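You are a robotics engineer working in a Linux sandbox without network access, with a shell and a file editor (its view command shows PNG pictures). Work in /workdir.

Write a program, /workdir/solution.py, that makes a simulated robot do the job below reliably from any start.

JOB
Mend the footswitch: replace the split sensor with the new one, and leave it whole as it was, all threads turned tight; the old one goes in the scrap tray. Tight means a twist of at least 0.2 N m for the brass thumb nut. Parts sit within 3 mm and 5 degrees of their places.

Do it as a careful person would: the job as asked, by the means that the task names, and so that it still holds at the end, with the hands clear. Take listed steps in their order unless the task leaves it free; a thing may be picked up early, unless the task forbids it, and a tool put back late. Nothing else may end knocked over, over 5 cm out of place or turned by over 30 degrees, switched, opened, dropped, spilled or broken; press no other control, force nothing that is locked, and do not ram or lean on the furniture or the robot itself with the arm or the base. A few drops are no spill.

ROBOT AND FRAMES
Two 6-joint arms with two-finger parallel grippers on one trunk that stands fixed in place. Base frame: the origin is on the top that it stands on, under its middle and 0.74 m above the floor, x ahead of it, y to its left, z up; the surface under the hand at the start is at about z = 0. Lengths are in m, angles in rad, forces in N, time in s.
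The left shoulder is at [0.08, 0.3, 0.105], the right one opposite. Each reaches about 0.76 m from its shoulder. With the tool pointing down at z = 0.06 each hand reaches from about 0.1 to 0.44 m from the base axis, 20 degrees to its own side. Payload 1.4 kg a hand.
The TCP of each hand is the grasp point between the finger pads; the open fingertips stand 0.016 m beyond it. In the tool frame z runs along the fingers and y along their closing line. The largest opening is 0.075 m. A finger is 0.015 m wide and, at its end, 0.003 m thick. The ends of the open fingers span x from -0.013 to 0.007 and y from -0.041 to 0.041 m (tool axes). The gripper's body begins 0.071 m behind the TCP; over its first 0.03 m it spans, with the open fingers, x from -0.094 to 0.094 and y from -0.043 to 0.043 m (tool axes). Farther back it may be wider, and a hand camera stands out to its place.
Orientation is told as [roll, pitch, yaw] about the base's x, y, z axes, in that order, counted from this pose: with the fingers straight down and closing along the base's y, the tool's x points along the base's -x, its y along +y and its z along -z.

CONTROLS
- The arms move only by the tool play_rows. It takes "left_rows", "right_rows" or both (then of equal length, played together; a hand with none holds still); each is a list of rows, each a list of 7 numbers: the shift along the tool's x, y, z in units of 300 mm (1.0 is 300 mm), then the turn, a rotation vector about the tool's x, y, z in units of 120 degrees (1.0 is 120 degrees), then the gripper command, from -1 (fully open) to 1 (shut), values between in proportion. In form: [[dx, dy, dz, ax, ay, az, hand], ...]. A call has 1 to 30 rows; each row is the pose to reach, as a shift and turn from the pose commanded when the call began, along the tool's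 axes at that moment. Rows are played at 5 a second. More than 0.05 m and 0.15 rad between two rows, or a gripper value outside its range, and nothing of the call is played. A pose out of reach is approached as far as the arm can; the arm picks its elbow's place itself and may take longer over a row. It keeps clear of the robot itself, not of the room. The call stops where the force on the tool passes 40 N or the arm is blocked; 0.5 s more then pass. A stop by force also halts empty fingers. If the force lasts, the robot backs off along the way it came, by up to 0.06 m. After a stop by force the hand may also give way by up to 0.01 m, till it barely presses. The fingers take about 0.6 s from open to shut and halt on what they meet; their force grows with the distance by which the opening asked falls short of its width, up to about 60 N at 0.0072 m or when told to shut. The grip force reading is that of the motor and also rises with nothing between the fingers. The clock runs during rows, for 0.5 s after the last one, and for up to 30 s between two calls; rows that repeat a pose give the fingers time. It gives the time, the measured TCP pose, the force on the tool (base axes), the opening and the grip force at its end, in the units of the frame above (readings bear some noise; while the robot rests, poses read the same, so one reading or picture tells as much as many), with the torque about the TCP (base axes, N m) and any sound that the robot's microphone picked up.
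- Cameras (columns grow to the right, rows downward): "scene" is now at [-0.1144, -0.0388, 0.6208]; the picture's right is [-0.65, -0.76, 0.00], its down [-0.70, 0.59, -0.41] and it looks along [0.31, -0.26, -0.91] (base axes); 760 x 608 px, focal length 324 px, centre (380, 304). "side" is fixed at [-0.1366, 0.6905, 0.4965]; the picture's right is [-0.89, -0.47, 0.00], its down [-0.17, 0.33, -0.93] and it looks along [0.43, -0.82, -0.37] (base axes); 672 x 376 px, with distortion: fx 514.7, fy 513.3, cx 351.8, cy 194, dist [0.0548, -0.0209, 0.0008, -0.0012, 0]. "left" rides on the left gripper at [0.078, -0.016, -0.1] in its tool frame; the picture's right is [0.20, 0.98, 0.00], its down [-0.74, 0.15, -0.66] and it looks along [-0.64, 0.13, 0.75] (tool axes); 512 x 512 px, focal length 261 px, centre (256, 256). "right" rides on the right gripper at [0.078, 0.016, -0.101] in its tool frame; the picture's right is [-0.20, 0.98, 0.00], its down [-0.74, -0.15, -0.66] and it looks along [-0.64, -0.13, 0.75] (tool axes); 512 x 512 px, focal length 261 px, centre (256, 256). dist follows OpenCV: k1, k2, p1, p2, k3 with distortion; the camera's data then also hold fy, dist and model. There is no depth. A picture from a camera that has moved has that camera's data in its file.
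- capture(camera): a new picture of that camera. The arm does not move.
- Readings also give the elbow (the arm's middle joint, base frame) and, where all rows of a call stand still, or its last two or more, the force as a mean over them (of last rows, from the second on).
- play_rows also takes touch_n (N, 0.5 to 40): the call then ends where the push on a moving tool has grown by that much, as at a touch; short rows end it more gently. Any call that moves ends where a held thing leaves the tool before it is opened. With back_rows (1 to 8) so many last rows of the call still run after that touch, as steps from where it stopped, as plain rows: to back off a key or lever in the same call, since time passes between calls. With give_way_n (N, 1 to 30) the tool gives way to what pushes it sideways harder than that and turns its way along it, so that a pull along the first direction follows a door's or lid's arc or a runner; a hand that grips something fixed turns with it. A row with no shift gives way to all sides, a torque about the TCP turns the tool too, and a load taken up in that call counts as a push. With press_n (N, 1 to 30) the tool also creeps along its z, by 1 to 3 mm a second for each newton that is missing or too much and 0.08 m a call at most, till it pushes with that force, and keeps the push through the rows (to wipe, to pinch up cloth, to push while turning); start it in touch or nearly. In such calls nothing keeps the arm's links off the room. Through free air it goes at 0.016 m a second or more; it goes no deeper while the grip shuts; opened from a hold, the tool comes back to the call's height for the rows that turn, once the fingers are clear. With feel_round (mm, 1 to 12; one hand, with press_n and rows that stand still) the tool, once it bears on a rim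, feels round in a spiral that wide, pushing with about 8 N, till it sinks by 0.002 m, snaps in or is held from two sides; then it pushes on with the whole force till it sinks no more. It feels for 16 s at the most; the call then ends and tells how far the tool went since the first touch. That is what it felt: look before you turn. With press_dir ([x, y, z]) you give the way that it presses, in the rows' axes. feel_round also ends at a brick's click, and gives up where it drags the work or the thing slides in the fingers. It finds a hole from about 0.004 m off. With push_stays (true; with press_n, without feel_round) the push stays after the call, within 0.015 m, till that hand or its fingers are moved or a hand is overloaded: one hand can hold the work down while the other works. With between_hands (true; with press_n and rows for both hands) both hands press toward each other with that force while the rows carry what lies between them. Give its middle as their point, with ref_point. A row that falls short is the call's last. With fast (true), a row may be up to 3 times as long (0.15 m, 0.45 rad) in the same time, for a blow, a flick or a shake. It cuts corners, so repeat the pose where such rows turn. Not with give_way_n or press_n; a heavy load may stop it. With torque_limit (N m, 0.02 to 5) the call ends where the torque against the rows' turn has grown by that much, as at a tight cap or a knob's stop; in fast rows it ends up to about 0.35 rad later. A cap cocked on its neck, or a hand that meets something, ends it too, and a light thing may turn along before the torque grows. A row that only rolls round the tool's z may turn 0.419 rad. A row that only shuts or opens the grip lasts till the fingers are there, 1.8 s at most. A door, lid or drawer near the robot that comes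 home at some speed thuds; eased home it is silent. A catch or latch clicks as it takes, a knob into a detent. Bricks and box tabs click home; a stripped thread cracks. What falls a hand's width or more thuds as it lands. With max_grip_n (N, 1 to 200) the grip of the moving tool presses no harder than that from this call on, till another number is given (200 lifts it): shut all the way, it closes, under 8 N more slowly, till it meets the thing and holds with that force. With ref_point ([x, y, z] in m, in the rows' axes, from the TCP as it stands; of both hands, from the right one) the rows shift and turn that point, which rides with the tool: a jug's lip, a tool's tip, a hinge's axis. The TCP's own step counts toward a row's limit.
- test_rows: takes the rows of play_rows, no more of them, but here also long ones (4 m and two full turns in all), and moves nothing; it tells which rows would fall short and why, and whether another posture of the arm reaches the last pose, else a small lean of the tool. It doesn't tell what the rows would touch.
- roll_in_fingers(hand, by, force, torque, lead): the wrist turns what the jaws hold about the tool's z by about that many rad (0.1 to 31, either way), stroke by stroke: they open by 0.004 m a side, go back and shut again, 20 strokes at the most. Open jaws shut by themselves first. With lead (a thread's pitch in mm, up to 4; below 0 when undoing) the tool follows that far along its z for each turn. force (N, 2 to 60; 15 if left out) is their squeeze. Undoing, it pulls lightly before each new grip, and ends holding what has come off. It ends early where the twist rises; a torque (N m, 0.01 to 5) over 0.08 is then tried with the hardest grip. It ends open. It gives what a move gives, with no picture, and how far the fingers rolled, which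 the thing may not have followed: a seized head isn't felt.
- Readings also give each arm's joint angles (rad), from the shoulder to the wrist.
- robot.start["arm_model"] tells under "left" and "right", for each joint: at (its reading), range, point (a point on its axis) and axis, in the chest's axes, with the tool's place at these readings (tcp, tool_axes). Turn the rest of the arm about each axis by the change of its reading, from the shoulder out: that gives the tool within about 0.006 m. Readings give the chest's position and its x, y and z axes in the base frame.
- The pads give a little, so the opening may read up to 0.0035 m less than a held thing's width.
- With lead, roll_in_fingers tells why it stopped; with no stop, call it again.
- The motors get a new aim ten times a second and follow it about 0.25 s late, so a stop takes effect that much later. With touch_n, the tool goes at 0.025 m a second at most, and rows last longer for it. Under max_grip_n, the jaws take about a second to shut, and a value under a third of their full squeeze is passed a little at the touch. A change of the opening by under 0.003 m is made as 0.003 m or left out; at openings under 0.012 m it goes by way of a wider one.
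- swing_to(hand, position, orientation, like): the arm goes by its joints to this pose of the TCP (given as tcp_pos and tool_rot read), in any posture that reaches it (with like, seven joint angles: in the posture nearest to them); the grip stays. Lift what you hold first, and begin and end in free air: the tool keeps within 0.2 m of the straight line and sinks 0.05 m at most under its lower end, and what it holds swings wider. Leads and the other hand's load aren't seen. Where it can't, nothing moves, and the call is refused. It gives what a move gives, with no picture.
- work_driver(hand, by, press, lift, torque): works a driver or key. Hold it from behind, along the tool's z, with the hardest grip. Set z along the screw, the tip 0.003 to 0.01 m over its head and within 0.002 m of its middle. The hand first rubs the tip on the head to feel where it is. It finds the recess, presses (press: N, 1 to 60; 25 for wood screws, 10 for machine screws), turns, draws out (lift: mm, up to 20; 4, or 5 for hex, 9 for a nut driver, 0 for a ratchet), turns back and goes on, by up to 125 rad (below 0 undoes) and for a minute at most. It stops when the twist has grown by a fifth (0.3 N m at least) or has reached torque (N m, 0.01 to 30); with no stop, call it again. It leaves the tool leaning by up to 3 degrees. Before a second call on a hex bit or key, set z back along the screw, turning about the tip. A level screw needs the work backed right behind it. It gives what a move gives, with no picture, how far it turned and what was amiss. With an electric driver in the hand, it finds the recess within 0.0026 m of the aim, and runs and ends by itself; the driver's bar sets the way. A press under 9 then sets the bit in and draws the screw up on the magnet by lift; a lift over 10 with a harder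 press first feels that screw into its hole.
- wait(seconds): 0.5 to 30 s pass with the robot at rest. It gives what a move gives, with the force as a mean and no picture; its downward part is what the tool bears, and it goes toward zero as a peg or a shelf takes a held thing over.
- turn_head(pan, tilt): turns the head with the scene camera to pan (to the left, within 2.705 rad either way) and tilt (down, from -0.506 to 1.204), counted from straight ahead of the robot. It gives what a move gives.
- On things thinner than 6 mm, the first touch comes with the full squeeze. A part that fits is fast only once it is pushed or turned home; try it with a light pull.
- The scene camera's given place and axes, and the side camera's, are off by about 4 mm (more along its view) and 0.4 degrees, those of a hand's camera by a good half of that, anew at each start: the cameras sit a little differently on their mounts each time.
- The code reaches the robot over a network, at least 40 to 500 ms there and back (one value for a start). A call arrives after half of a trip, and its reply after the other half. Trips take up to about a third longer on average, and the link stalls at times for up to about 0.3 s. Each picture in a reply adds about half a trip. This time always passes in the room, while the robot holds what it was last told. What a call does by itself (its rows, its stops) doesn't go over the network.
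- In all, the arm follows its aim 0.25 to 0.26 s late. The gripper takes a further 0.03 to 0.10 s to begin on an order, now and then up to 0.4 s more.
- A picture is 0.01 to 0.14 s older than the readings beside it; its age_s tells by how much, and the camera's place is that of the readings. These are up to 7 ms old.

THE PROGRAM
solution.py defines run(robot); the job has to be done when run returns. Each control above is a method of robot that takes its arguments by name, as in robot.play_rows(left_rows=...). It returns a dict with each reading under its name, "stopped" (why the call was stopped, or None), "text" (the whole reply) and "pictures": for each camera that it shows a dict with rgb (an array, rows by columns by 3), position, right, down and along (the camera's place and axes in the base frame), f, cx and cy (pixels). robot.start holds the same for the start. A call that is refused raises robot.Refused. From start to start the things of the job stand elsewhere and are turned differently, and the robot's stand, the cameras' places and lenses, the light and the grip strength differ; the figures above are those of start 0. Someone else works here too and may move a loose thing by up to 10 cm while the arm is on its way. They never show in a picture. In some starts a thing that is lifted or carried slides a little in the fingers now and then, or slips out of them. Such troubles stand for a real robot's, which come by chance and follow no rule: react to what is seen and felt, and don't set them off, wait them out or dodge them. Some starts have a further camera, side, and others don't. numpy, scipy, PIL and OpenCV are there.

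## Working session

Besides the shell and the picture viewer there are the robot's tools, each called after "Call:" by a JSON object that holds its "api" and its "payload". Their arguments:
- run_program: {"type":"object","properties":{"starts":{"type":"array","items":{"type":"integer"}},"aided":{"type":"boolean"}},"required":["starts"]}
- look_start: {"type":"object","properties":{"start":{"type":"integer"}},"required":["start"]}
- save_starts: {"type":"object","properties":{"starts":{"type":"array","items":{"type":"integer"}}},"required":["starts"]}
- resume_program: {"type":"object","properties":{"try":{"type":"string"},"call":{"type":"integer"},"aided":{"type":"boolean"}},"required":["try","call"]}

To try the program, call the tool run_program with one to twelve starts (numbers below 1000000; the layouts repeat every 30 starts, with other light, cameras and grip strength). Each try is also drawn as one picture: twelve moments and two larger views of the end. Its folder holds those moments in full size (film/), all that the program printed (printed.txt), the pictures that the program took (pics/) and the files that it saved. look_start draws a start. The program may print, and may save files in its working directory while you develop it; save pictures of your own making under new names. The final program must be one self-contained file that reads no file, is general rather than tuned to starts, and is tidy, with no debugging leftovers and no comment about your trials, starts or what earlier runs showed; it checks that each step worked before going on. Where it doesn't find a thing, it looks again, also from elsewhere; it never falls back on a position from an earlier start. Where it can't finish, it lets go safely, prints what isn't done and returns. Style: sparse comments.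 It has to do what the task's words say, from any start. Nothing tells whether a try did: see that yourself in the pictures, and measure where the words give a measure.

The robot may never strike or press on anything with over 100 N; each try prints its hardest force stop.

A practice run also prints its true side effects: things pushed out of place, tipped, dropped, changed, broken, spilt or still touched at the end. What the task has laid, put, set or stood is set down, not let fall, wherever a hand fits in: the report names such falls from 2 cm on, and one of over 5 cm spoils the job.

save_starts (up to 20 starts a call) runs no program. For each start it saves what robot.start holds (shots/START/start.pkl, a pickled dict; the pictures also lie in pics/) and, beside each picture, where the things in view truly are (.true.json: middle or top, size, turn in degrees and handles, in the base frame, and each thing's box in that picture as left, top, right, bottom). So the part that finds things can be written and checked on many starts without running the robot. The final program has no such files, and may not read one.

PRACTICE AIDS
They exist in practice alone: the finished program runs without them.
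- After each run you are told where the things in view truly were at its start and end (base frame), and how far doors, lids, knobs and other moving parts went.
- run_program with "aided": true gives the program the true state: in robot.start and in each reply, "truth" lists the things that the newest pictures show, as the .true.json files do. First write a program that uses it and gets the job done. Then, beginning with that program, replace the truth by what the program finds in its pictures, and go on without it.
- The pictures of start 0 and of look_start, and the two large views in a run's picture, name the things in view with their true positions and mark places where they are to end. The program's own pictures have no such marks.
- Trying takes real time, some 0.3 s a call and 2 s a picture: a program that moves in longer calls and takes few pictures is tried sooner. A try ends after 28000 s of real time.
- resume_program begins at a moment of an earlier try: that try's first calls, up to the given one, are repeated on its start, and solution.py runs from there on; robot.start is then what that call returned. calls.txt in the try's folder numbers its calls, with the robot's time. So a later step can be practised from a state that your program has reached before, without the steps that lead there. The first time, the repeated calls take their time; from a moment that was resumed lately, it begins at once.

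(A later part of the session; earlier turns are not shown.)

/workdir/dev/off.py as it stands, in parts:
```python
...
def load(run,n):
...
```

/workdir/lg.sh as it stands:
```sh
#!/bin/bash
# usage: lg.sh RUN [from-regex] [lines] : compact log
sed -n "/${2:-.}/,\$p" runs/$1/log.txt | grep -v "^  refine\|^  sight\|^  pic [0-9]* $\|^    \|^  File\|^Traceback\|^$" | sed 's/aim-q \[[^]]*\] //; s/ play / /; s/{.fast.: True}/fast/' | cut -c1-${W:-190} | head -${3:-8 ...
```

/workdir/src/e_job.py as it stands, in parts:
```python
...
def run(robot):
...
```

```bash
cd /workdir && ./lg.sh 036_start131 "^DROP" 90
```

```text
DROP split sensor [1.5 -151.3 50.6|-0.2 -0.8 0.9]
  281s r 6  [0.4 -180.0 68.1|-0.5 0.6 90.9] w28.5 F [0.8, 1.8, 0.9] M -0.02 G 0.1  
MISHAP the split sensor slipped out
ening, pace=0.03 if apart(self.where(), T) > 0.008 else 0.015)
<run_path>.Mishap: the split sensor slipped out
  282s l 1  [39.8 310.9 124.9|0.1 0.3 18.4] w38.4 F [-1.1, -0.4, -0.9] M -0.02 G 0.0  
  283s r 1  [0.1 -181.0 67.5|-0.7 0.5 90.9] w41.6 F [2.0, 1.5, 0.6] M 0.0 G 0.1  
  284s r 1  [-0.5 -182.7 78.9|-0.5 0.9 90.9] w41.6 F [0.2, 1.1, -0.8] M -0.02 G 0.1  
  286s r 1  [0.9 -181.7 85.3|0.1 0.1 90.6] w44.5 F [-0.2, -0.4, -0.8] M -0.01 G 0.0  
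  pic 35 split sensor [0.224, -0.046, 0.032] yaw -94.0 tilt 65 z [0.011, 0.054]
  spot split sensor None 0
  spot split sensor [22.4 -82.0 4.0|0.0 0.0 176.0] 0.31
  spot split sensor [18.4 -96.0 14.0|0.0 0.0 0.0] 0.21
  split [18.6 -97.0 29.7|22.4 -63.2 156.0] 0.67
  296s r 3  [18.4 -93.0 98.2|-0.1 9.9 86.3] w44.5 F [-0.9, -3.2, -1.3] M 0.03 G 0.1  
  pic 36 split sensor [0.224, -0.046, 0.032] yaw -94.0 tilt 65 z [0.011, 0.054]
  spot split sensor [16.6 -107.0 21.7|0.0 0.0 176.0] 0.43
  split [16.9 -106.1 34.8|9.4 0.9 176.7] 0.65
  305s r 1  [17.7 -102.5 74.9|0.1 9.8 86.2] w44.5 F [1.6, 3.6, 0.6] M -0.08 G 0.1  
  306s r 1  [16.7 -102.4 64.7|-0.0 9.5 86.7] w44.5 F [0.5, 2.4, 0.7] M -0.04 G 0.0  
  pic 37 split sensor [0.224, -0.046, 0.032] yaw -94.0 tilt 65 z [0.011, 0.054]
  spot split sensor [20.9 -106.1 26.8|0.0 0.0 176.0] 0.16
  spot split sensor [20.9 -106.1 26.8|0.0 0.0 176.0] 0.16
  spot split sensor [8.9 -192.1 14.0|0.0 0.0 172.0] 0.11
  split [10.7 -202.7 33.6|14.3 -86.4 163.0] 0.48
  314s r 2  [16.0 -106.0 75.7|0.2 10.2 86.5] w44.5 F [1.1, 1.1, -0.9] M 0.03 G 0.1  
  316s r 4  [10.2 -202.6 101.9|-0.4 1.1 86.9] w44.5 F [0.8, 0.3, 1.4] M -0.06 G 0.0  
  pic 38 split sensor [0.224, -0.046, 0.032] yaw -94.0 tilt 65 z [0.011, 0.054]
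  spot split sensor None 0
  spot split sensor [-17.3 -102.7 25.6|0.0 0.0 24.0] 0.02
  spot split sensor [-103.3 -218.7 14.0|0.0 0.0 32.0] 0.59
  split None 0.45
  spot split sensor [46.7 -242.7 0.0|0.0 0.0 176.0] 0.01
  spot split sensor None 0
  spot split sensor [48.7 -98.7 0.0|0.0 0.0 0.0] 0.29
  spot split sensor [38.7 -100.7 14.0|0.0 0.0 4.0] 0.39
  330s r 4  [36.6 -100.8 93.8|-0.2 -0.1 94.4] w44.5 F [-0.7, -0.9, -0.4] M 0.0 G 0.1  
  pic 39 split sensor [0.224, -0.046, 0.032] yaw -94.0 tilt 65 z [0.011, 0.054]
  spot split sensor [16.7 -102.7 14.0|0.0 0.0 176.0] 0.4
  spot split sensor [16.7 -102.7 14.0|0.0 0.0 176.0] 0.4
  spot split sensor [10.7 -100.7 14.0|0.0 0.0 176.0] 0.46
  split [8.3 -94.9 35.1|17.0 -44.4 164.8] 0.58
  340s r 3  [7.0 -91.2 101.0|-0.3 11.8 86.9] w44.5 F [-0.6, -3.0, -1.3] M 0.01 G 0.0  
  pic 40 split sensor [0.224, -0.046, 0.032] yaw -94.0 tilt 65 z [0.011, 0.054]
  spot split sensor [16.3 -106.9 27.1|0.0 0.0 176.0] 0.32
  split [18.0 -106.6 32.1|21.1 -63.5 157.3] 0.68
  348s r 1  [19.1 -102.7 77.0|0.0 9.3 86.0] w44.5 F [1.7, 3.1, 0.5] M -0.01 G 0.1  
  349s r 2  [17.8 -103.2 62.5|-0.3 9.2 86.2] w44.5 F [0.2, 0.6, 0.3] M 0.0 G 0.1  
  pic 41 split sensor [0.224, -0.046, 0.032] yaw -94.0 tilt 65 z [0.011, 0.054]
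  spot split sensor [20.0 -106.6 24.1|0.0 0.0 176.0] 0.35
  split [16.7 -105.4 33.9|53.0 78.3 -131.1] 0.65
  357s r 2  [15.4 -101.8 45.9|0.1 9.2 86.7] w44.5 F [1.1, -0.4, 3.3] M 0.03 G 0.0  
  363s r 1  [11.6 -102.6 46.1|0.4 9.5 85.6] w24.6 F [-2.4, 0.5, 2.2] M -0.13 G 51.6  
  364s r 1  [11.6 -102.6 46.1|0.4 9.5 85.6] w24.6 F [-1.7, -0.4, 1.5] M -0.08 G 51.5  
  365s r 3  [9.9 -102.1 47.3|0.2 9.5 85.2] w24.6 F [-0.9, -4.0, -9.4] M -0.06 G 51.3  
  366s r 2  [11.2 -103.0 46.3|0.1 9.6 84.9] w24.6 F [-0.8, 2.4, 3.9] M -0.07 G 51.8  
  368s r 1  [11.2 -103.2 46.3|0.1 9.6 85.2] w37.4 F [0.1, 0.1, 0.1] M -0.01 G 0.1  
MISHAP the split sensor does not come free
ast):
<run_path>.Mishap: the split sensor does not come free
  369s r 1  [11.3 -103.2 46.3|0.1 9.6 85.2] w37.4 F [-0.9, 0.6, 1.3] M -0.06 G 0.1  
  370s r 4  [9.6 -103.4 78.0|0.3 10.1 85.5] w37.4 F [0.2, -0.5, -1.6] M 0.01 G 0.0  
  372s r 2  [15.6 -103.1 98.9|-0.2 9.7 85.9] w44.5 F [-0.1, 0.0, -0.2] M -0.02 G 0.0  
  pic 42 split sensor [0.225, -0.046, 0.032] yaw -98.0 tilt 107 z [0.011, 0.053]
  spot split sensor None 0
  spot split sensor None 0
  spot split sensor [18.4 -105.9 14.0|0.0 0.0 172.0] 0.7
  split [18.4 -106.3 35.1|31.7 72.0 -157.2] 0.6
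  381s r 3  [18.9 -104.1 65.1|0.1 9.3 82.2] w44.5 F [-1.6, -1.1, 0.5] M 0.04 G 0.1  
  pic 43 split sensor [0.225, -0.046, 0.032] yaw -98.0 tilt 107 z [0.011, 0.053]
  spot split sensor [22.4 -106.3 27.1|0.0 0.0 172.0] 0.02
  spot split sensor [22.4 -106.3 27.1|0.0 0.0 172.0] 0.02
  spot split sensor [8.4 -186.3 14.0|0.0 0.0 172.0] 0.25
  split [6.9 -191.6 47.4|9.7 -2.7 171.7] 0.52
  390s r 2  [19.6 -105.7 75.5|0.3 10.0 82.5] w44.5 F [0.0, 0.5, -0.7] M -0.03 G 0.1  
  392s r 3  [6.5 -187.9 99.2|-0.0 9.7 82.0] w44.5 F [1.6, 2.3, 0.7] M -0.03 G 0.0  
  pic 44 split sensor [0.225, -0.046, 0.032] yaw -98.0 tilt 107 z [0.011, 0.053]
  spot split sensor None 0
  spot split sensor None 0
  spot split sensor [20.9 -101.6 14.0|0.0 0.0 172.0] 0.76
  split [17.6 -108.7 37.3|32.7 73.3 -156.2] 0.67
  402s r 3  [17.1 -105.1 100.6|-0.3 8.8 82.5] w44.5 F [-0.4, -3.8, -1.2] M 0.07 G 0.0  
  pic 45 split sensor [0.225, -0.046, 0.032] yaw -98.0 tilt 107 z [0.011, 0.053]
  spot split sensor None 0
  spot split sensor None 0
  spot split sensor [19.6 -104.7 14.0|0.0 0.0 172.0] 0.8
  split [18.9 -107.0 29.3|9.2 -6.1 171.3] 0.63
  411s r 3  [20.4 -104.1 60.2|-0.1 9.0 82.0] w44.5 F [0.1, -0.1, 0.3] M -0.01 G 0.0  
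  pic 46 split sensor [0.225, -0.046, 0.032] yaw -98.0 tilt 107 z [0.011, 0.053]
  spot split sensor [24.9 -107.0 21.3|0.0 0.0 172.0] 0.2
```

```bash
cd /workdir && ./lg.sh 036_start108 "^DROP" 50
```

```text
DROP split sensor [0.7 -57.1 52.1|0.8 -0.2 -0.4]
  283s r 3  [-0.1 -84.3 67.0|-0.1 -0.5 90.0] w27.7 F [1.1, 1.1, 0.1] M -0.03 G 0.0  
MISHAP the split sensor slipped out
ening, pace=0.03 if apart(self.where(), T) > 0.008 else 0.015)
<run_path>.Mishap: the split sensor slipped out
  284s l 1  [73.3 306.9 125.1|0.2 -0.1 17.4] w38.5 F [-0.2, -0.6, 1.0] M -0.05 G 0.1  
  285s r 1  [0.0 -84.8 67.0|-0.1 -0.5 89.9] w40.7 F [-0.2, 1.5, -0.4] M 0.0 G 0.1  
  286s r 1  [0.0 -85.4 77.1|0.0 -0.0 89.9] w40.7 F [-0.3, 0.1, -1.1] M 0.0 G 0.0  
  288s r 1  [-1.1 -83.5 87.8|0.1 -0.1 90.1] w43.8 F [-1.0, -2.9, -1.3] M 0.0 G 0.0  
  pic 35 split sensor [0.208, 0.036, 0.035] yaw -90.0 tilt 13 z [0.011, 0.06]
  spot split sensor None 0
  spot split sensor [9.7 -141.6 10.2|0.0 0.0 4.0] 0.14
  spot split sensor [3.7 -21.6 14.0|0.0 0.0 0.0] 0.4
  split [1.4 -21.9 35.5|11.5 -0.7 179.8] 0.75
  298s r 2  [1.6 -62.0 80.9|-0.2 11.3 90.0] w43.8 F [0.6, 0.0, 0.1] M 0.0 G 0.0  
  pic 36 split sensor [0.208, 0.036, 0.035] yaw -90.0 tilt 13 z [0.011, 0.06]
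  spot split sensor [23.4 -17.9 27.5|0.0 0.0 164.0] 0.04
  spot split sensor [23.4 -17.9 27.5|0.0 0.0 164.0] 0.04
  spot split sensor [3.4 42.1 14.0|0.0 0.0 0.0] 0.07
  split [1.3 -16.7 35.5|11.6 0.3 180.0] 0.77
MISHAP the split sensor is out of reach
<run_path>.Mishap: the split sensor is out of reach
  312s r 18  [49.4 -428.8 124.5|0.0 0.1 -18.6] w43.8 F [0.0, 0.0, -0.1] M -0.02 G 0.1  
  317s l 18  [-0.2 -13.3 100.8|0.0 -11.5 -90.0] w44.4 F [-1.0, 3.3, -1.8] M -0.01 G 0.1  
  pic 37 split sensor [0.208, 0.036, 0.035] yaw -90.0 tilt 13 z [0.011, 0.06]
  spot split sensor [-18.7 -18.7 27.5|0.0 0.0 164.0] 0.0
  spot split sensor [23.3 -46.7 27.5|0.0 0.0 164.0] 0.12
  spot split sensor [3.3 -58.7 14.0|0.0 0.0 0.0] 0.63
  split [2.0 -23.9 41.7|-32.1 67.2 -30.4] 0.69
  327s l 1  [1.6 -20.2 79.5|-0.2 -11.7 -90.5] w44.4 F [-0.3, 0.8, 0.1] M 0.05 G 0.1  
  328s l 1  [1.7 -20.3 72.9|0.0 -11.9 -90.2] w44.4 F [-0.1, -0.5, 0.6] M 0.02 G 0.1  
  pic 38 split sensor [0.208, 0.036, 0.035] yaw -90.0 tilt 13 z [0.011, 0.06]
  spot split sensor [18.0 -39.9 33.7|0.0 0.0 168.0] 0.11
  spot split sensor [22.0 -41.9 33.7|0.0 0.0 164.0] 0.11
  spot split sensor [2.0 18.1 14.0|0.0 0.0 0.0] 0.45
  split [-0.8 13.4 48.8|-85.0 77.1 -85.3] 0.75
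  336s l 1  [1.8 -21.0 78.8|0.0 -11.8 -90.3] w44.4 F [0.4, 0.0, -0.9] M 0.0 G 0.1  
  338s l 2  [0.3 16.8 99.9|0.1 -12.8 -90.5] w44.4 F [0.1, -2.0, 1.0] M 0.02 G 0.0  
  pic 39 split sensor [0.208, 0.036, 0.035] yaw -90.0 tilt 13 z [0.011, 0.06]
  spot split sensor None 0
  spot split sensor None 0
  spot split sensor [3.2 -64.6 14.0|0.0 0.0 0.0] 0.76
  split [1.2 -34.6 40.3|-14.1 -2.2 -0.1] 0.69
  347s l 2  [1.8 -30.8 98.4|-0.1 -14.0 -90.7] w44.4 F [-0.3, 2.4, -1.1] M -0.02 G 0.2  
  pic 40 split sensor [0.208, 0.036, 0.035] yaw -90.0 tilt 13 z [0.011, 0.06]
  spot split sensor [7.2 -36.6 32.3|0.0 0.0 176.0] 0.16
  spot split sensor [7.2 -36.6 32.3|0.0 0.0 176.0] 0.16
  spot split sensor [3.2 -56.6 14.0|0.0 0.0 0.0] 0.54
  split [0.6 -21.4 42.6|-55.8 -74.9 54.4] 0.72
  356s l 1  [0.8 -17.1 77.3|-0.1 -12.4 -90.5] w44.4 F [1.7, -3.6, 0.5] M 0.0 G 0.1  
```

```bash
cd /workdir && W=230 ./lg.sh 036_start129 "^DROP new" 200 | grep -v "^  spot\|s r [0-9]* *\[" | head -70
```

```text
DROP new sensor [0.7 118.5 49.6|0.3 0.2 -1.9]
MISHAP the new sensor slipped out
opening, pace=0.03 if apart(self.where(), T) > 0.008 else 0.015)
<run_path>.Mishap: the new sensor slipped out
  pic 48 sensor [0.213, -0.224, 0.019] yaw -82.0 tilt 180 z [0.011, 0.027]
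  gold [0. 0.]
  split [-41.8 106.7 21.4|1.9 -81.2 -174.5] 0.75
  gold [0. 0.]
  pic 49 sensor [0.213, -0.224, 0.019] yaw -82.0 tilt 180 z [0.011, 0.027]
  gold [0. 0.]
  split [-42.5 118.1 18.0|0.1 -67.0 -173.0] 0.74
  gold [0. 0.]
  pic 50 sensor [0.213, -0.224, 0.019] yaw -82.0 tilt 180 z [0.011, 0.027]
  gold [0. 0.]
  split [-43.1 106.9 25.9|10.2 83.2 -162.9] 0.64
  gold [0. 0.]
  pic 51 sensor [0.213, -0.224, 0.019] yaw -82.0 tilt 180 z [0.011, 0.027]
  gold [0. 0.]
  split [-44.3 117.4 24.1|4.5 82.0 -168.4] 0.65
  gold [0. 0.]
  pic 52 sensor [0.213, -0.224, 0.019] yaw -82.0 tilt 180 z [0.011, 0.027]
  gold [0. 0.]
  split [-43.7 116.7 20.3|1.2 2.0 -172.9] 0.77
  gold [0. 0.]
  pic 53 sensor [0.212, -0.224, 0.055] yaw -82.0 tilt 180 z [0.047, 0.063]
  held [-1.2 5.7 -0.4|0.7 -0.1 -0.5] 0.51 [-45.5 123.0 49.3|0.7 0.0 -172.5]
MISHAP the new sensor had fallen over
<run_path>.Mishap: the new sensor had fallen over
  gold [0. 0.]
  split [128.2 291.4 8.4|1.3 1.8 -179.2] 0.89
  gold [0. 0.]
  gold [0. 0.]
  split [129.4 292.7 8.9|0.6 1.8 -179.1] 0.77
  gold [0. 0.]
  pic 56 sensor [0.384, -0.049, 0.051] yaw -89.0 tilt 180 z [0.043, 0.059]
  held [-1.0 5.0 1.1|1.3 -0.2 -0.3] 0.62 [127.3 295.6 43.9|-0.4 -0.5 -179.4]
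MISHAP the new sensor had fallen over
<run_path>.Mishap: the new sensor had fallen over
  gold [0. 0.]
  split [128.7 292.7 7.2|0.6 1.2 179.7] 0.87
  gold [0. 0.]
  gold [0. 0.]
  split [128.2 278.0 8.9|1.2 2.8 179.8] 0.73
  gold [0. 0.]
  gold [0. 0.]
  split [128.8 295.4 7.3|1.2 1.8 179.7] 0.74
  gold [0. 0.]
  gold [0. 0.]
  split [129.8 291.7 8.6|1.3 2.7 179.4] 0.85
  gold [0. 0.]
  pic 61 sensor [0.386, -0.047, 0.055] yaw -90.0 tilt 180 z [0.046, 0.063]
  held [-1.1 7.2 -1.2|1.5 -0.1 -0.5] 0.53 [129.4 297.7 48.1|0.3 -0.3 179.4]
MISHAP the new sensor had fallen over
<run_path>.Mishap: the new sensor had fallen over
  pic 62 sensor [0.385, -0.048, 0.008] yaw -90.0 tilt 180 z [0.0, 0.016]
  gold [0. 0.]
  split [127.4 292.0 8.2|1.0 1.6 179.9] 0.88
  gold [0. 0.]
  pic 63 sensor [0.385, -0.048, 0.008] yaw -90.0 tilt 180 z [0.0, 0.016]
  gold [0.   0.03]
  split [126.8 288.3 11.9|0.5 0.0 180.0] 0.72
  gold [0. 0.]
  pic 64 sensor [0.383, -0.047, 0.049] yaw -90.0 tilt 180 z [0.041, 0.057]
  held [-1.4 6.6 -0.7|1.7 -0.3 -0.3] 0.55 [125.2 294.7 44.1|-0.8 -0.2 -180.0]
MISHAP the new sensor had fallen over
<run_path>.Mishap: the new sensor had fallen over
  pic 65 sensor [0.366, -0.044, 0.01] yaw -90.0 tilt 90 z [0.0, 0.02]
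  gold [0. 4.]
  split [109.5 295.9 9.6|-27.0 88.8 153.6] 0.9
  gold [0.   4.18]
```

```bash
cd /workdir && W=230 ./lg.sh 036_start129 "^DROP new" 400 | grep -v "^  spot\|^<run\|^  gold" | sed -n '18,200p' | cut -c1-150 | head -130
```

```text
  415s r 1  [-42.1 107.5 78.1|-0.2 1.2 97.0] w44.5 F [-0.2, 1.1, 0.7] M -0.04 G 0.0  
  416s r 2  [-42.6 106.6 55.0|-0.1 1.2 96.9] w44.5 F [-0.6, 0.6, 0.9] M -0.03 G 0.0  
  pic 51 sensor [0.213, -0.224, 0.019] yaw -82.0 tilt 180 z [0.011, 0.027]
  split [-44.3 117.4 24.1|4.5 82.0 -168.4] 0.65
  424s r 3  [-42.1 106.1 77.9|0.1 1.2 96.7] w44.5 F [-0.4, 0.3, -0.7] M 0.01 G 0.0  
  425s r 1  [-45.5 118.7 76.1|0.3 0.8 97.3] w44.5 F [-0.3, -1.4, -0.9] M 0.03 G 0.0  
  426s r 2  [-44.3 117.9 52.2|0.3 0.9 97.2] w44.5 F [-0.3, 0.5, 1.3] M -0.03 G 0.2  
  pic 52 sensor [0.213, -0.224, 0.019] yaw -82.0 tilt 180 z [0.011, 0.027]
  split [-43.7 116.7 20.3|1.2 2.0 -172.9] 0.77
  435s r 3  [-44.2 118.8 32.5|0.1 1.4 97.0] w44.5 F [0.8, -0.4, 0.8] M 0.04 G 0.1  
  436s r 1  [-44.1 118.8 32.5|-0.0 1.4 97.0] w18.5 F [0.2, -0.4, 1.2] M 0.02 G 32.1  
  438s r 1  [-44.1 118.8 32.5|-0.0 1.4 97.0] w18.5 F [-0.2, -0.1, 2.2] M 0.04 G 32.1  
  439s r 2  [-44.5 120.1 40.9|0.3 1.5 97.1] w18.5 F [0.9, 0.0, -1.9] M 0.03 G 32.0  
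  441s r 5  [-43.8 117.7 68.8|0.0 1.4 96.9] w18.5 F [0.1, 0.1, -0.5] M 0.01 G 31.8  
  pic 53 sensor [0.212, -0.224, 0.055] yaw -82.0 tilt 180 z [0.047, 0.063]
  held [-1.2 5.7 -0.4|0.7 -0.1 -0.5] 0.51 [-45.5 123.0 49.3|0.7 0.0 -172.5]
  444s r 8  [114.8 294.0 70.1|-0.1 0.5 89.6] w18.5 F [-2.4, -3.2, -1.9] M 0.02 G 32.1  
  447s r 9  [108.4 296.0 36.8|-58.5 -0.0 89.6] w18.5 F [0.6, 1.4, -0.3] M 0.04 G 31.9  
  448s r 1  [108.9 293.0 23.2|-58.4 0.4 89.5] w18.5 F [-0.3, 1.0, 0.6] M 0.02 G 31.8  
  449s r 1  [109.1 295.0 18.4|-58.5 0.1 89.6] w18.5 F [0.0, -0.3, 0.8] M 0.01 G 32.1  
  450s r 1  [110.3 294.0 17.8|-59.0 -0.0 89.0] w18.5 F [-0.7, 0.2, 1.7] M 0.04 G 32.3  
  451s r 1  [113.5 294.0 23.2|-60.9 -0.2 88.3] w32.4 F [-1.1, 0.2, 3.1] M 0.01 G 0.1  
  454s r 7  [90.0 293.4 31.7|-60.6 0.3 88.4] w32.6 F [1.2, -1.2, -1.0] M 0.05 G 0.0  
  455s r 4  [90.8 292.6 78.5|-60.5 0.3 88.4] w32.6 F [-0.1, 0.9, -2.1] M 0.04 G 0.1  
  458s r 10  [115.2 297.7 80.3|-0.2 -0.2 89.6] w32.6 F [-3.0, -3.4, -0.2] M -0.07 G 0.1  
MISHAP the new sensor had fallen over
  459s r 1  [116.2 298.9 80.5|-0.1 -0.2 89.9] w37.4 F [-2.3, -1.1, -0.5] M -0.03 G 0.1  
  460s r 1  [115.7 300.6 86.1|-0.1 -0.1 90.1] w43.6 F [0.1, -0.9, 0.0] M 0.01 G 0.1  
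  split [128.2 291.4 8.4|1.3 1.8 -179.2] 0.89
  469s r 1  [127.4 291.7 79.8|-0.1 1.3 90.7] w43.6 F [-2.8, -2.8, -1.2] M 0.02 G 0.0  
  471s r 3  [126.7 293.3 40.1|-0.0 1.1 90.6] w43.6 F [2.3, 2.2, 1.7] M 0.0 G 0.1  
  split [129.4 292.7 8.9|0.6 1.8 -179.1] 0.77
  480s r 2  [129.0 292.9 21.5|0.3 0.5 90.5] w43.6 F [-0.4, 1.5, 0.1] M -0.04 G 0.2  
  481s r 1  [129.4 292.4 21.1|0.2 0.8 90.6] w18.5 F [1.7, 2.1, 2.4] M -0.02 G 32.5  
  482s r 1  [129.3 292.5 21.0|0.2 0.8 90.6] w18.5 F [1.3, 0.5, 1.2] M -0.01 G 32.4  
  483s r 3  [128.3 293.5 28.5|0.3 0.9 90.6] w18.5 F [0.9, 0.9, -0.7] M 0.06 G 31.4  
  485s r 6  [128.5 291.0 64.5|0.7 0.9 90.4] w18.5 F [-0.5, 0.1, -1.2] M -0.04 G 32.1  
  pic 56 sensor [0.384, -0.049, 0.051] yaw -89.0 tilt 180 z [0.043, 0.059]
  held [-1.0 5.0 1.1|1.3 -0.2 -0.3] 0.62 [127.3 295.6 43.9|-0.4 -0.5 -179.4]
  488s r 1  [127.6 291.1 65.8|0.8 1.0 90.5] w18.5 F [-0.9, -0.9, -1.8] M 0.02 G 32.0  
  489s r 1  [114.4 296.9 63.7|0.6 1.6 89.8] w18.5 F [3.8, 4.0, -0.2] M 0.02 G 32.5  
  492s r 9  [107.6 295.0 35.3|-58.1 0.7 89.0] w18.5 F [0.0, 0.3, 1.1] M 0.0 G 31.9  
  493s r 1  [108.4 293.8 23.6|-58.3 0.9 89.0] w18.5 F [0.1, -1.0, -1.9] M 0.01 G 32.3  
  494s r 1  [107.9 297.1 19.6|-58.7 0.3 89.0] w18.5 F [-0.8, -1.2, 1.0] M 0.03 G 32.6  
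  495s r 1  [109.6 295.3 17.8|-58.8 0.5 88.6] w18.5 F [-1.0, -0.5, 2.6] M 0.04 G 32.0  
  496s r 1  [112.3 296.0 23.5|-60.4 0.2 87.9] w32.4 F [-1.0, 0.5, 2.6] M -0.01 G 0.2  
  499s r 7  [90.5 298.8 32.6|-60.1 0.4 88.0] w32.6 F [0.2, -0.6, -0.6] M -0.01 G 0.1  
  500s r 4  [92.6 297.2 78.0|-60.0 0.2 87.8] w32.6 F [-0.9, -1.3, -0.8] M -0.03 G 0.0  
  504s r 10  [114.9 298.4 80.2|-0.1 -0.0 89.8] w32.6 F [-3.4, -4.0, -1.1] M 0.01 G 0.0  
MISHAP the new sensor had fallen over
  505s r 1  [116.2 299.0 80.6|-0.0 -0.0 89.7] w38.5 F [-2.4, -1.7, -0.4] M 0.01 G 0.0  
  506s r 1  [115.2 300.8 86.0|-0.0 -0.2 90.0] w44.5 F [-1.7, -1.5, -1.6] M -0.02 G 0.0  
  split [128.7 292.7 7.2|0.6 1.2 179.7] 0.87
  513s r 1  [129.8 293.2 81.5|-0.3 0.2 89.6] w44.5 F [-3.7, -3.7, -1.5] M 0.03 G 0.1  
  515s r 3  [127.8 293.1 40.0|-0.1 0.5 89.7] w44.5 F [-0.8, -0.1, 0.9] M 0.01 G 0.1  
  split [128.2 278.0 8.9|1.2 2.8 179.8] 0.73
  524s r 4  [129.9 294.6 82.4|-0.4 0.3 89.8] w44.5 F [-2.5, -1.9, -0.3] M 0.0 G 0.0  
  525s r 1  [128.8 279.0 75.3|0.6 1.6 89.6] w44.5 F [0.6, 1.0, -0.4] M -0.01 G 0.0  
  526s r 3  [125.9 281.7 38.8|-0.0 1.1 89.7] w44.5 F [0.3, 0.2, 0.5] M -0.02 G 0.1  
  split [128.8 295.4 7.3|1.2 1.8 179.7] 0.74
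  535s r 4  [124.9 282.6 76.7|0.3 1.0 89.9] w44.5 F [-0.2, -0.1, -1.7] M 0.0 G 0.0  
  536s r 1  [128.4 297.5 81.7|-0.4 0.7 89.6] w44.5 F [-2.4, -3.0, -0.9] M 0.02 G 0.0  
  537s r 3  [129.5 296.6 39.3|0.0 1.1 89.5] w44.5 F [1.1, 0.4, 0.7] M -0.05 G 0.1  
  split [129.8 291.7 8.6|1.3 2.7 179.4] 0.85
  545s r 2  [129.3 291.8 19.5|-0.0 1.6 89.1] w44.5 F [1.3, 1.5, 1.5] M 0.01 G 0.2  
  547s r 1  [129.5 291.0 19.2|0.0 1.6 89.0] w18.5 F [-1.5, -1.1, 1.1] M 0.03 G 32.1  
  548s r 1  [129.6 291.0 19.2|0.0 1.6 89.0] w18.5 F [-1.3, -0.6, 0.0] M 0.04 G 32.3  
  549s r 2  [129.2 292.7 28.1|0.1 1.6 89.0] w18.5 F [1.9, 1.2, -0.5] M 0.0 G 32.4  
  552s r 7  [130.5 291.1 66.4|0.4 1.7 88.9] w18.5 F [-0.7, -0.7, -1.5] M -0.01 G 32.5  
  pic 61 sensor [0.386, -0.047, 0.055] yaw -90.0 tilt 180 z [0.046, 0.063]
  held [-1.1 7.2 -1.2|1.5 -0.1 -0.5] 0.53 [129.4 297.7 48.1|0.3 -0.3 179.4]
  554s r 1  [116.9 294.7 61.8|0.5 2.0 89.5] w18.5 F [3.3, 2.9, 0.1] M 0.03 G 32.3  
  557s r 9  [109.6 294.0 35.9|-58.2 0.5 88.9] w18.5 F [-0.2, 0.8, 0.7] M 0.03 G 32.3  
  558s r 1  [110.6 291.7 23.1|-58.3 0.9 88.4] w18.5 F [-0.4, -0.3, 0.2] M 0.0 G 32.1  
  559s r 1  [109.9 293.7 18.6|-58.3 0.9 88.6] w18.5 F [-0.7, 0.7, 0.7] M 0.04 G 32.5  
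  560s r 1  [111.3 292.8 17.7|-58.8 0.4 88.5] w18.5 F [-1.8, -0.5, 1.5] M 0.04 G 32.1  
  561s r 1  [114.0 292.8 23.5|-60.6 0.1 87.5] w32.2 F [-0.2, 0.3, 3.5] M 0.0 G 0.0  
  563s r 7  [91.1 295.7 34.9|-60.4 -0.1 87.7] w32.6 F [0.7, 1.2, -2.2] M 0.04 G 0.1  
  565s r 4  [91.2 295.8 78.2|-60.3 0.0 87.7] w32.6 F [0.1, 0.2, -1.2] M 0.04 G 0.0  
  568s r 10  [116.0 298.6 82.4|-0.1 -0.1 90.0] w32.6 F [-2.8, -2.7, -1.0] M -0.04 G 0.1  
MISHAP the new sensor had fallen over
  569s r 1  [116.4 299.0 82.0|0.1 -0.1 89.9] w37.4 F [-1.4, -1.5, -1.3] M -0.02 G 0.1  
  571s r 1  [114.5 300.6 88.1|-0.3 0.1 90.2] w43.6 F [-0.9, -1.5, 0.0] M 0.03 G 0.0  
  pic 62 sensor [0.385, -0.048, 0.008] yaw -90.0 tilt 180 z [0.0, 0.016]
  split [127.4 292.0 8.2|1.0 1.6 179.9] 0.88
  579s r 1  [129.4 292.3 79.5|-0.3 0.9 89.5] w43.6 F [-3.4, -3.0, -0.8] M -0.02 G 0.1  
  580s r 3  [125.8 294.4 38.7|-0.1 0.7 89.9] w43.6 F [1.2, 1.2, 0.8] M 0.02 G 0.0  
  pic 63 sensor [0.385, -0.048, 0.008] yaw -90.0 tilt 180 z [0.0, 0.016]
  split [126.8 288.3 11.9|0.5 0.0 180.0] 0.72
  588s r 2  [126.3 287.7 22.1|0.3 0.8 89.7] w43.6 F [1.5, 1.0, 0.4] M -0.01 G 0.1  
  589s r 1  [126.6 287.6 21.5|0.2 0.8 89.7] w18.5 F [1.6, 2.3, 0.7] M -0.01 G 31.9  
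  590s r 1  [126.6 287.6 21.5|0.2 0.8 89.7] w18.5 F [2.0, 2.3, 0.4] M -0.05 G 31.7  
  591s r 1  [124.9 286.4 25.7|0.7 1.3 89.7] w18.5 F [-0.5, -0.8, -1.6] M -0.01 G 32.1  
  593s r 6  [126.7 288.4 62.8|0.5 0.9 89.8] w18.5 F [-2.2, -0.8, -1.6] M -0.01 G 32.2  
  pic 64 sensor [0.383, -0.047, 0.049] yaw -90.0 tilt 180 z [0.041, 0.057]
  held [-1.4 6.6 -0.7|1.7 -0.3 -0.3] 0.55 [125.2 294.7 44.1|-0.8 -0.2 -180.0]
  596s r 1  [128.1 289.3 68.9|0.3 0.8 89.7] w18.5 F [-1.0, -2.1, -1.1] M 0.0 G 31.7  
  597s r 1  [117.6 295.6 62.9|0.4 1.7 90.1] w18.5 F [1.9, 1.8, -0.3] M 0.03 G 32.0  
  599s r 9  [109.5 295.6 35.7|-58.1 0.9 89.1] w18.5 F [-0.2, 0.0, 1.4] M -0.02 G 31.9  
  600s r 1  [109.9 291.9 24.6|-58.0 1.0 88.5] w18.5 F [-0.7, -0.9, 0.1] M -0.03 G 31.6  
  602s r 1  [109.0 294.2 19.2|-58.4 0.9 88.5] w18.5 F [-0.6, 0.1, -0.9] M 0.02 G 31.6  
  603s r 1  [111.7 294.5 17.7|-59.0 0.4 88.5] w18.5 F [-0.8, -0.4, 1.5] M 0.05 G 32.4  
  604s r 1  [114.5 294.5 23.5|-60.5 0.1 88.0] w32.4 F [-1.1, -0.9, 2.6] M 0.0 G 0.0  
  607s r 7  [91.2 294.3 31.4|-60.1 0.7 88.0] w32.6 F [0.4, 1.2, -0.8] M 0.04 G 0.0  
  608s r 4  [93.7 293.8 78.7|-60.0 0.6 87.9] w32.6 F [0.0, -0.6, -1.8] M -0.06 G 0.1  
  611s r 10  [115.8 298.7 80.6|-0.1 -0.3 89.6] w32.6 F [-3.8, -3.4, -1.0] M -0.01 G 0.1  
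MISHAP the new sensor had fallen over
  613s r 1  [116.1 299.2 81.4|-0.1 -0.3 89.8] w37.4 F [-0.2, -0.1, -1.0] M -0.02 G 0.1  
  614s r 1  [116.0 301.2 87.2|-0.4 -0.1 90.2] w43.6 F [-2.2, -3.0, -0.9] M 0.02 G 0.1  
  pic 65 sensor [0.366, -0.044, 0.01] yaw -90.0 tilt 90 z [0.0, 0.02]
  split [109.5 295.9 9.6|-27.0 88.8 153.6] 0.9
  622s r 1  [110.1 295.0 73.3|0.6 -0.2 90.5] w43.6 F [3.0, 3.5, 0.0] M -0.04 G 0.1  
  623s r 3  [111.3 297.8 42.8|-0.4 -0.7 90.7] w43.6 F [-0.1, 0.1, 0.6] M 0.02 G 0.2  
  pic 66 sensor [0.366, -0.044, 0.01] yaw -90.0 tilt 90 z [0.0, 0.02]
  split [113.0 296.7 5.6|1.6 -75.4 178.9] 0.76
  631s r 3  [113.8 295.3 18.3|0.0 0.6 90.1] w43.6 F [-2.8, -2.0, -1.2] M 0.0 G 0.1  
  632s r 1  [113.7 294.8 18.2|0.1 0.7 90.0] w15.7 F [-1.7, -0.5, 1.6] M 0.05 G 6.0  
  634s r 1  [113.8 294.7 18.2|0.1 0.7 90.0] w14.9 F [-1.7, -1.2, 0.6] M 0.01 G 31.1  
  635s r 3  [114.1 295.9 25.7|0.3 0.7 90.2] w14.9 F [0.1, -0.3, -1.7] M -0.05 G 31.8  
  638s r 7  [114.2 295.2 64.7|0.5 1.2 89.8] w14.9 F [-1.0, 0.2, -1.1] M 0.0 G 31.7  
  pic 67 sensor [0.37, -0.044, 0.056] yaw -90.0 tilt 90 z [0.045, 0.067]
  held [-1.8 1.4 -3.4|2.5 -0.2 -0.7] 0.73 [112.2 296.0 48.6|-1.4 -0.4 -179.5]
  640s r 1  [117.8 302.3 66.9|-0.2 2.0 89.4] w14.9 F [-1.7, -1.5, -1.8] M -0.02 G 31.1  
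  643s r 8  [112.3 300.2 32.9|-47.4 1.5 87.8] w14.9 F [1.8, 2.0, -1.9] M 0.0 G 31.3  
  644s r 2  [113.1 298.2 23.3|-47.7 1.3 87.7] w14.9 F [-1.3, -0.6, 0.1] M -0.01 G 30.9  
  645s r 1  [113.4 300.5 18.5|-47.9 1.2 88.1] w14.9 F [0.2, 0.8, 1.0] M 0.04 G 30.8  
  646s r 1  [114.4 299.6 17.8|-48.3 1.0 87.8] w14.9 F [-2.4, 1.4, 3.4] M 0.02 G 31.0  
  648s r 1  [119.2 299.5 24.7|-50.6 0.9 86.8] w32.8 F [-1.1, -0.1, 4.0] M 0.0 G 0.0  
  650s r 7  [100.0 300.9 37.2|-50.0 1.1 87.0] w32.9 F [0.1, -0.5, -1.1] M 0.04 G 0.1  
  651s r 3  [100.9 300.0 79.1|-49.9 1.4 87.1] w32.9 F [0.4, 0.4, -0.2] M 0.02 G 0.0  
```

```bash
cd /workdir && cat > dev/show.py <<'E'
import pickle,numpy as np,cv2,sys,os
ims=[]
for a in sys.argv[1:]:
    if '_' in a: run=a; continue
    im=pickle.load(open('runs/%s/k%03d.pkl'%(run,int(a)),'rb'))['rgb'].copy()
    cv2.putText(im,run[-3:]+' '+a,(5,500),0,0.8,(255,255,255),2); ims.append(im)
while len(ims)%3: ims.append(ims[0]*0)
cv2.imwrite('/tmp/m.png',np.vstack([np.hstack(ims[i:i+3]) for i in range(0,len(ims),3)])[...,::-1])
E
python3 dev/show.py 036_start131 36 37 41 036_start108 37 38 40
```

```text
(no output)
```

View /tmp/m.png

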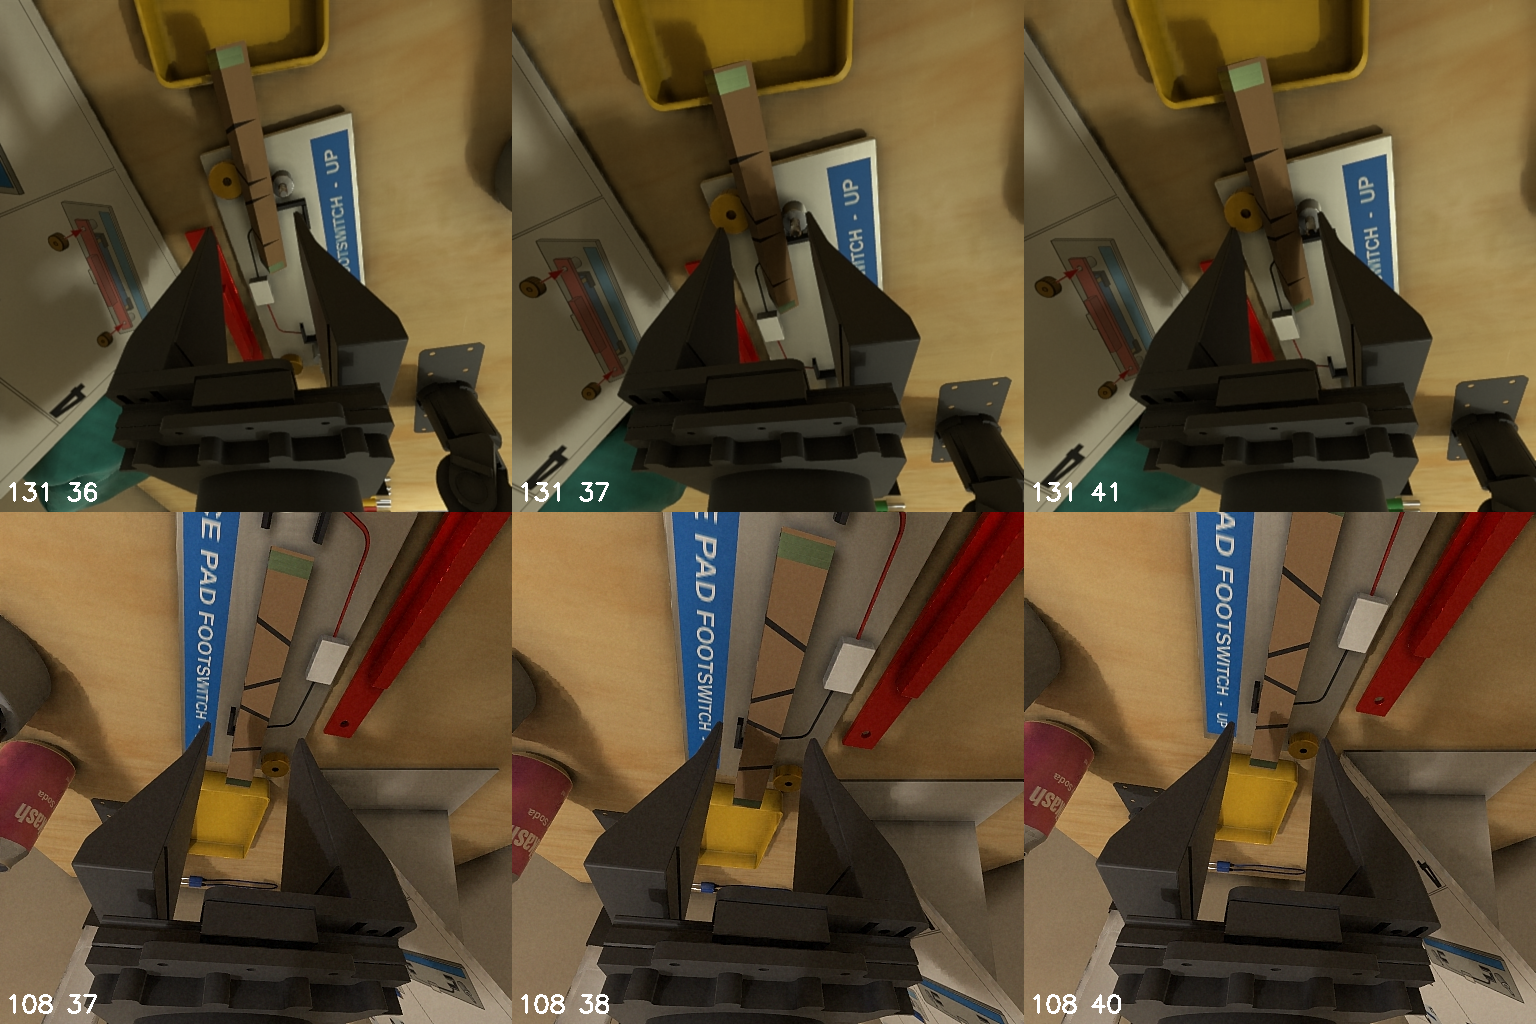

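```bash
cd /workdir && ./lg.sh 036_start108 "^DROP" 400 | grep -v "^  spot\|^<run\|^  pic" | sed -n '28,90p' | cut -c1-150; grep -B3 -A12 "arm was stopped" runs/036_start113/log.txt | cut -c1-330 | head -30
```

```text
  367s l 2  [-1.4 17.3 100.8|0.3 -13.2 -90.6] w44.4 F [0.7, -2.2, 0.9] M -0.01 G 0.0  
  split [1.3 -35.0 39.6|-13.9 -2.6 0.0] 0.71
  375s l 2  [0.3 -30.9 99.7|0.1 -14.0 -90.7] w44.4 F [-0.9, 3.4, -1.1] M -0.01 G 0.1  
  split [-0.4 6.9 48.2|-82.9 -76.1 81.9] 0.82
  384s l 2  [-1.3 11.4 100.5|0.2 -13.8 -90.4] w44.4 F [0.4, -1.7, 0.7] M 0.05 G 0.0  
  split [1.1 -33.8 41.2|-14.9 -3.6 0.1] 0.7
  401s l 18  [72.2 306.0 125.1|0.3 0.1 17.4] w44.4 F [-3.5, -0.6, -2.0] M -0.02 G 0.0  
  405s r 18  [0.2 -31.4 92.6|-0.1 -0.1 98.1] w43.8 F [-0.8, -3.7, -1.1] M 0.0 G 0.0  
  split [1.3 -32.5 37.5|12.3 -1.5 179.4] 0.75
  414s r 3  [0.8 -73.7 81.1|-0.0 12.0 89.6] w43.8 F [0.0, -1.6, 0.3] M 0.01 G 0.1  
  split [-2.2 54.8 48.0|-11.2 2.4 -177.1] 0.55
  423s r 5  [-4.7 53.8 102.4|-0.2 -11.3 93.6] w43.8 F [1.0, 0.9, 0.0] M 0.0 G 0.0  
  split [1.6 -33.1 36.6|10.8 -0.5 179.9] 0.9
  432s r 4  [-0.8 -54.1 77.7|0.1 11.1 89.8] w43.8 F [1.9, 4.0, 1.4] M 0.02 G 0.0  
  split [1.8 -29.6 35.6|12.7 -1.7 179.3] 0.85
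MISHAP the split sensor is out of reach
  444s r 18  [50.4 -430.9 126.3|-0.3 -0.1 -18.5] w43.8 F [-1.9, 0.6, -1.3] M -0.03 G 0.0  
  449s l 18  [2.2 -25.9 97.9|0.1 -12.4 -90.2] w44.4 F [-2.0, 3.0, -1.9] M 0.02 G 0.0  
  split [-0.1 -24.3 43.4|-11.4 1.0 -0.4] 0.78
  458s l 2  [-1.8 -21.9 70.3|0.1 -11.1 -90.5] w44.4 F [0.0, 2.2, 0.3] M -0.03 G 0.1  
  split [0.6 9.5 35.9|-70.5 -75.2 69.0] 0.7
  467s l 1  [-0.9 -22.1 75.8|0.0 -10.9 -90.6] w44.4 F [1.4, 0.2, -1.5] M -0.03 G 0.0  
  469s l 2  [0.7 13.7 99.8|-0.1 -13.8 -90.8] w44.4 F [0.7, -1.8, -0.7] M 0.01 G 0.0  
  split [0.8 -33.0 43.8|-58.8 -75.0 57.4] 0.69
  478s l 2  [-1.0 -28.4 101.2|-0.2 -12.7 -90.6] w44.4 F [-0.6, 3.0, -1.6] M 0.0 G 0.0  
  split [-0.4 -10.9 44.5|-11.9 -2.2 0.2] 0.84
  486s l 1  [-1.2 -7.2 98.0|-0.2 -11.8 -90.4] w44.4 F [-0.2, -0.8, 0.4] M 0.08 G 0.0  
  split [0.8 -24.4 38.9|-13.7 -0.4 -0.5] 0.81
  495s l 1  [0.3 -20.4 76.3|0.0 -13.6 -90.5] w44.4 F [1.3, -1.0, 0.7] M -0.01 G 0.1  
  496s l 1  [1.6 -19.6 67.7|-0.1 -13.4 -90.4] w44.4 F [-0.5, -1.4, 0.7] M 0.03 G 0.0  
  split [-1.0 16.8 48.3|-83.7 76.6 -84.2] 0.81
  504s l 2  [2.1 -18.6 76.5|0.2 -12.9 -90.6] w44.4 F [-0.3, 0.3, -1.3] M 0.01 G 0.0  
  506s l 2  [1.4 21.3 98.6|0.1 -13.4 -90.5] w44.4 F [1.3, -0.8, 0.9] M 0.01 G 0.1  
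  split [1.6 -35.2 39.9|-13.4 -5.5 0.8] 0.74
  514s l 2  [1.0 -28.9 99.9|0.0 -13.3 -90.7] w44.4 F [-0.8, 2.3, -1.2] M -0.03 G 0.1  
  split [1.8 -23.8 40.8|-33.3 66.9 -31.7] 0.77
  529s l 18  [69.8 305.6 124.3|-0.1 -0.1 17.6] w44.4 F [-2.0, -0.9, -1.2] M 0.0 G 0.1  
  534s r 17  [0.9 -28.7 93.0|-0.2 -0.2 94.2] w43.8 F [0.7, 0.9, 0.1] M 0.0 G 0.1  
  split [1.6 -23.2 34.6|13.1 -1.3 179.5] 0.77
MISHAP the split sensor is out of reach
  545s r 17  [47.3 -430.6 124.6|-0.1 0.1 -18.6] w43.8 F [-1.2, 1.5, -1.9] M 0.01 G 0.1  
  550s l 18  [1.0 -19.7 100.5|0.0 -13.0 -90.2] w44.4 F [-0.8, 2.9, -1.3] M 0.02 G 0.2  
  split [1.6 -32.6 34.8|-47.5 -72.5 45.6] 0.73
  558s l 1  [2.6 -27.4 77.9|0.2 -12.7 -90.6] w44.4 F [0.2, 0.6, 1.3] M -0.05 G 0.1  
  559s l 1  [2.1 -28.6 63.5|-0.1 -12.7 -90.6] w44.4 F [0.8, 0.3, 0.9] M -0.01 G 0.1  
  split [-0.7 13.6 47.3|-87.5 76.9 -88.0] 0.86
  567s l 2  [5.1 -28.7 76.4|0.2 -12.7 -90.5] w44.4 F [-0.6, -0.1, -1.2] M -0.05 G 0.0  
  568s l 2  [3.4 15.4 99.7|-0.1 -13.0 -90.6] w44.4 F [0.8, -0.7, -0.3] M 0.07 G 0.0  
  split [1.6 -25.9 36.5|-13.1 -2.7 0.1] 0.76
  576s l 2  [2.9 -24.7 99.6|0.2 -13.1 -90.5] w44.4 F [0.6, 1.8, -0.2] M -0.02 G 0.1  
  split [1.9 -23.9 40.9|-33.9 67.2 -32.3] 0.77
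  585s l 2  [2.6 -20.8 70.6|-0.0 -12.4 -90.2] w44.4 F [-0.2, -1.4, 1.0] M 0.02 G 0.1  
  split [-0.5 10.5 45.9|-86.3 -76.5 85.6] 0.84
  593s l 2  [0.9 -21.7 77.2|-0.1 -12.3 -90.3] w44.4 F [0.3, 1.2, -0.9] M -0.05 G 0.1  
  594s l 2  [0.8 15.0 99.3|0.1 -13.5 -90.6] w44.4 F [0.8, -1.9, 0.7] M 0.05 G 0.0  
  split [1.8 -23.9 42.1|-34.6 67.4 -33.0] 0.66
  602s l 2  [0.8 -19.0 100.6|0.2 -12.5 -90.6] w44.4 F [-1.5, 2.4, -1.0] M -0.05 G 0.1  
  split [0.8 -24.3 40.9|-56.2 -75.6 54.9] 0.73
  610s l 2  [0.4 -19.5 71.4|-0.0 -11.9 -90.3] w44.4 F [0.7, -1.2, 1.7] M -0.03 G 0.0  
  split [-0.9 14.1 48.1|-86.4 76.4 -87.0] 0.78
  622s l 1  [0.4 -17.9 76.6|-0.2 -11.5 -90.2] w44.4 F [1.5, -1.1, -1.0] M -0.04 G 0.0  
  626s l 18  [68.3 306.6 125.6|0.6 0.1 17.4] w44.4 F [-2.2, -0.7, -1.0] M -0.04 G 0.1  
  630s r 16  [-150.5 10.9 92.7|0.2 0.0 -6.1] w43.8 F [0.3, -3.2, -0.5] M 0.02 G 0.1  
  held [-0.4 0.1 2.0|0.3 0.0 179.6] 1.0 [6.2 293.1 -0.5|-0.1 -0.1 -74.2]
  386s play l 3  [6.4 293.6 21.0|-0.2 0.4 15.3] aim-q [ -0. -22. -29.  41.   0.   5.] w18.7 F [0.9, 0.1, 2.0] M 0.07 G 25.5  ["left hand out of reach, approached as far as the arm can: row 1 (row 1: the arm would meet the robot's body; short by 0.005 m and 0.0 rad)"]
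  387s play l 0 restart [6.3 293.9 21.1|-0.2 0.4 15.5] aim-q [ 2.  0.  0. -0.  0. -1.] w18.7 F [-0.1, -0.4, 0.5] M 0.02 G 25.5  
MISHAP the left arm was stopped
    ~~~~~~~~~^^^^^
  File "solution.py", line 1326, in lift
    arm.move(shift(z=z) @ start, pace=0.006)
    ~~~~~~~~^^^^^^^^^^^^^^^^^^^^^^^^^^^^^^^^
  File "solution.py", line 618, in move
    self.play(path[k:k + 28], opening)
    ~~~~~~~~~^^^^^^^^^^^^^^^^^^^^^^^^^
  File "solution.py", line 919, in _dropping
    return _play(self, path, widths, **options)
  File "solution.py", line 574, in play
    raise Mishap("the %s arm was stopped" % self.hand)
<run_path>.Mishap: the left arm was stopped

  388s play l 2  [6.9 294.3 27.6|-0.1 0.2 15.5] aim-q [ -1. -10. -11.  13.  -2.   0.] w18.7 F [0.1, 0.7, -1.9] M 0.0 G 25.7  
  390s play l 7  [6.3 292.9 69.1|-0.5 0.1 15.3] aim-q [ -2.  -1. -13.   9.  -0.   2.] w18.7 F [0.1, -0.1, -2.1] M -0.04 G 25.4  
  sight [6.3 292.9 69.1|-0.5 0.1 15.3] was [6.3 292.9 69.1|-0.5 0.1 15.3] (0, 0)
  sight [6.3 292.9 69.1|-0.5 0.1 15.3] was [6.3 292.9 69.1|-0.5 0.1 15.3] (0, 0)
  sight [6.3 292.9 69.1|-0.5 0.1 15.3] was [6.3 292.9 69.1|-0.5 0.1 15.3] (0, 0)
  spot mount [80.0 -52.0 0.0|0.0 0.0 36.0] 0.0
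  pic 53 sensor [0.212, 0.352, 0.056] yaw 16.0 tilt 0 z [0.047, 0.064]
  refine [6.3 292.3 47.6|0.2 -0.4 -74.3] 47 61
  refine [6.3 292.3 47.6|0.2 -0.4 -74.3] 46 61
  held [-0.4 0.1 2.0|0.3 0.0 179.6] 0.77 [6.3 292.3 47.6|0.2 -0.4 -74.3]
DROP new sensor [72.5 161.2 49.1|0.5 -0.9 -127.7]
```

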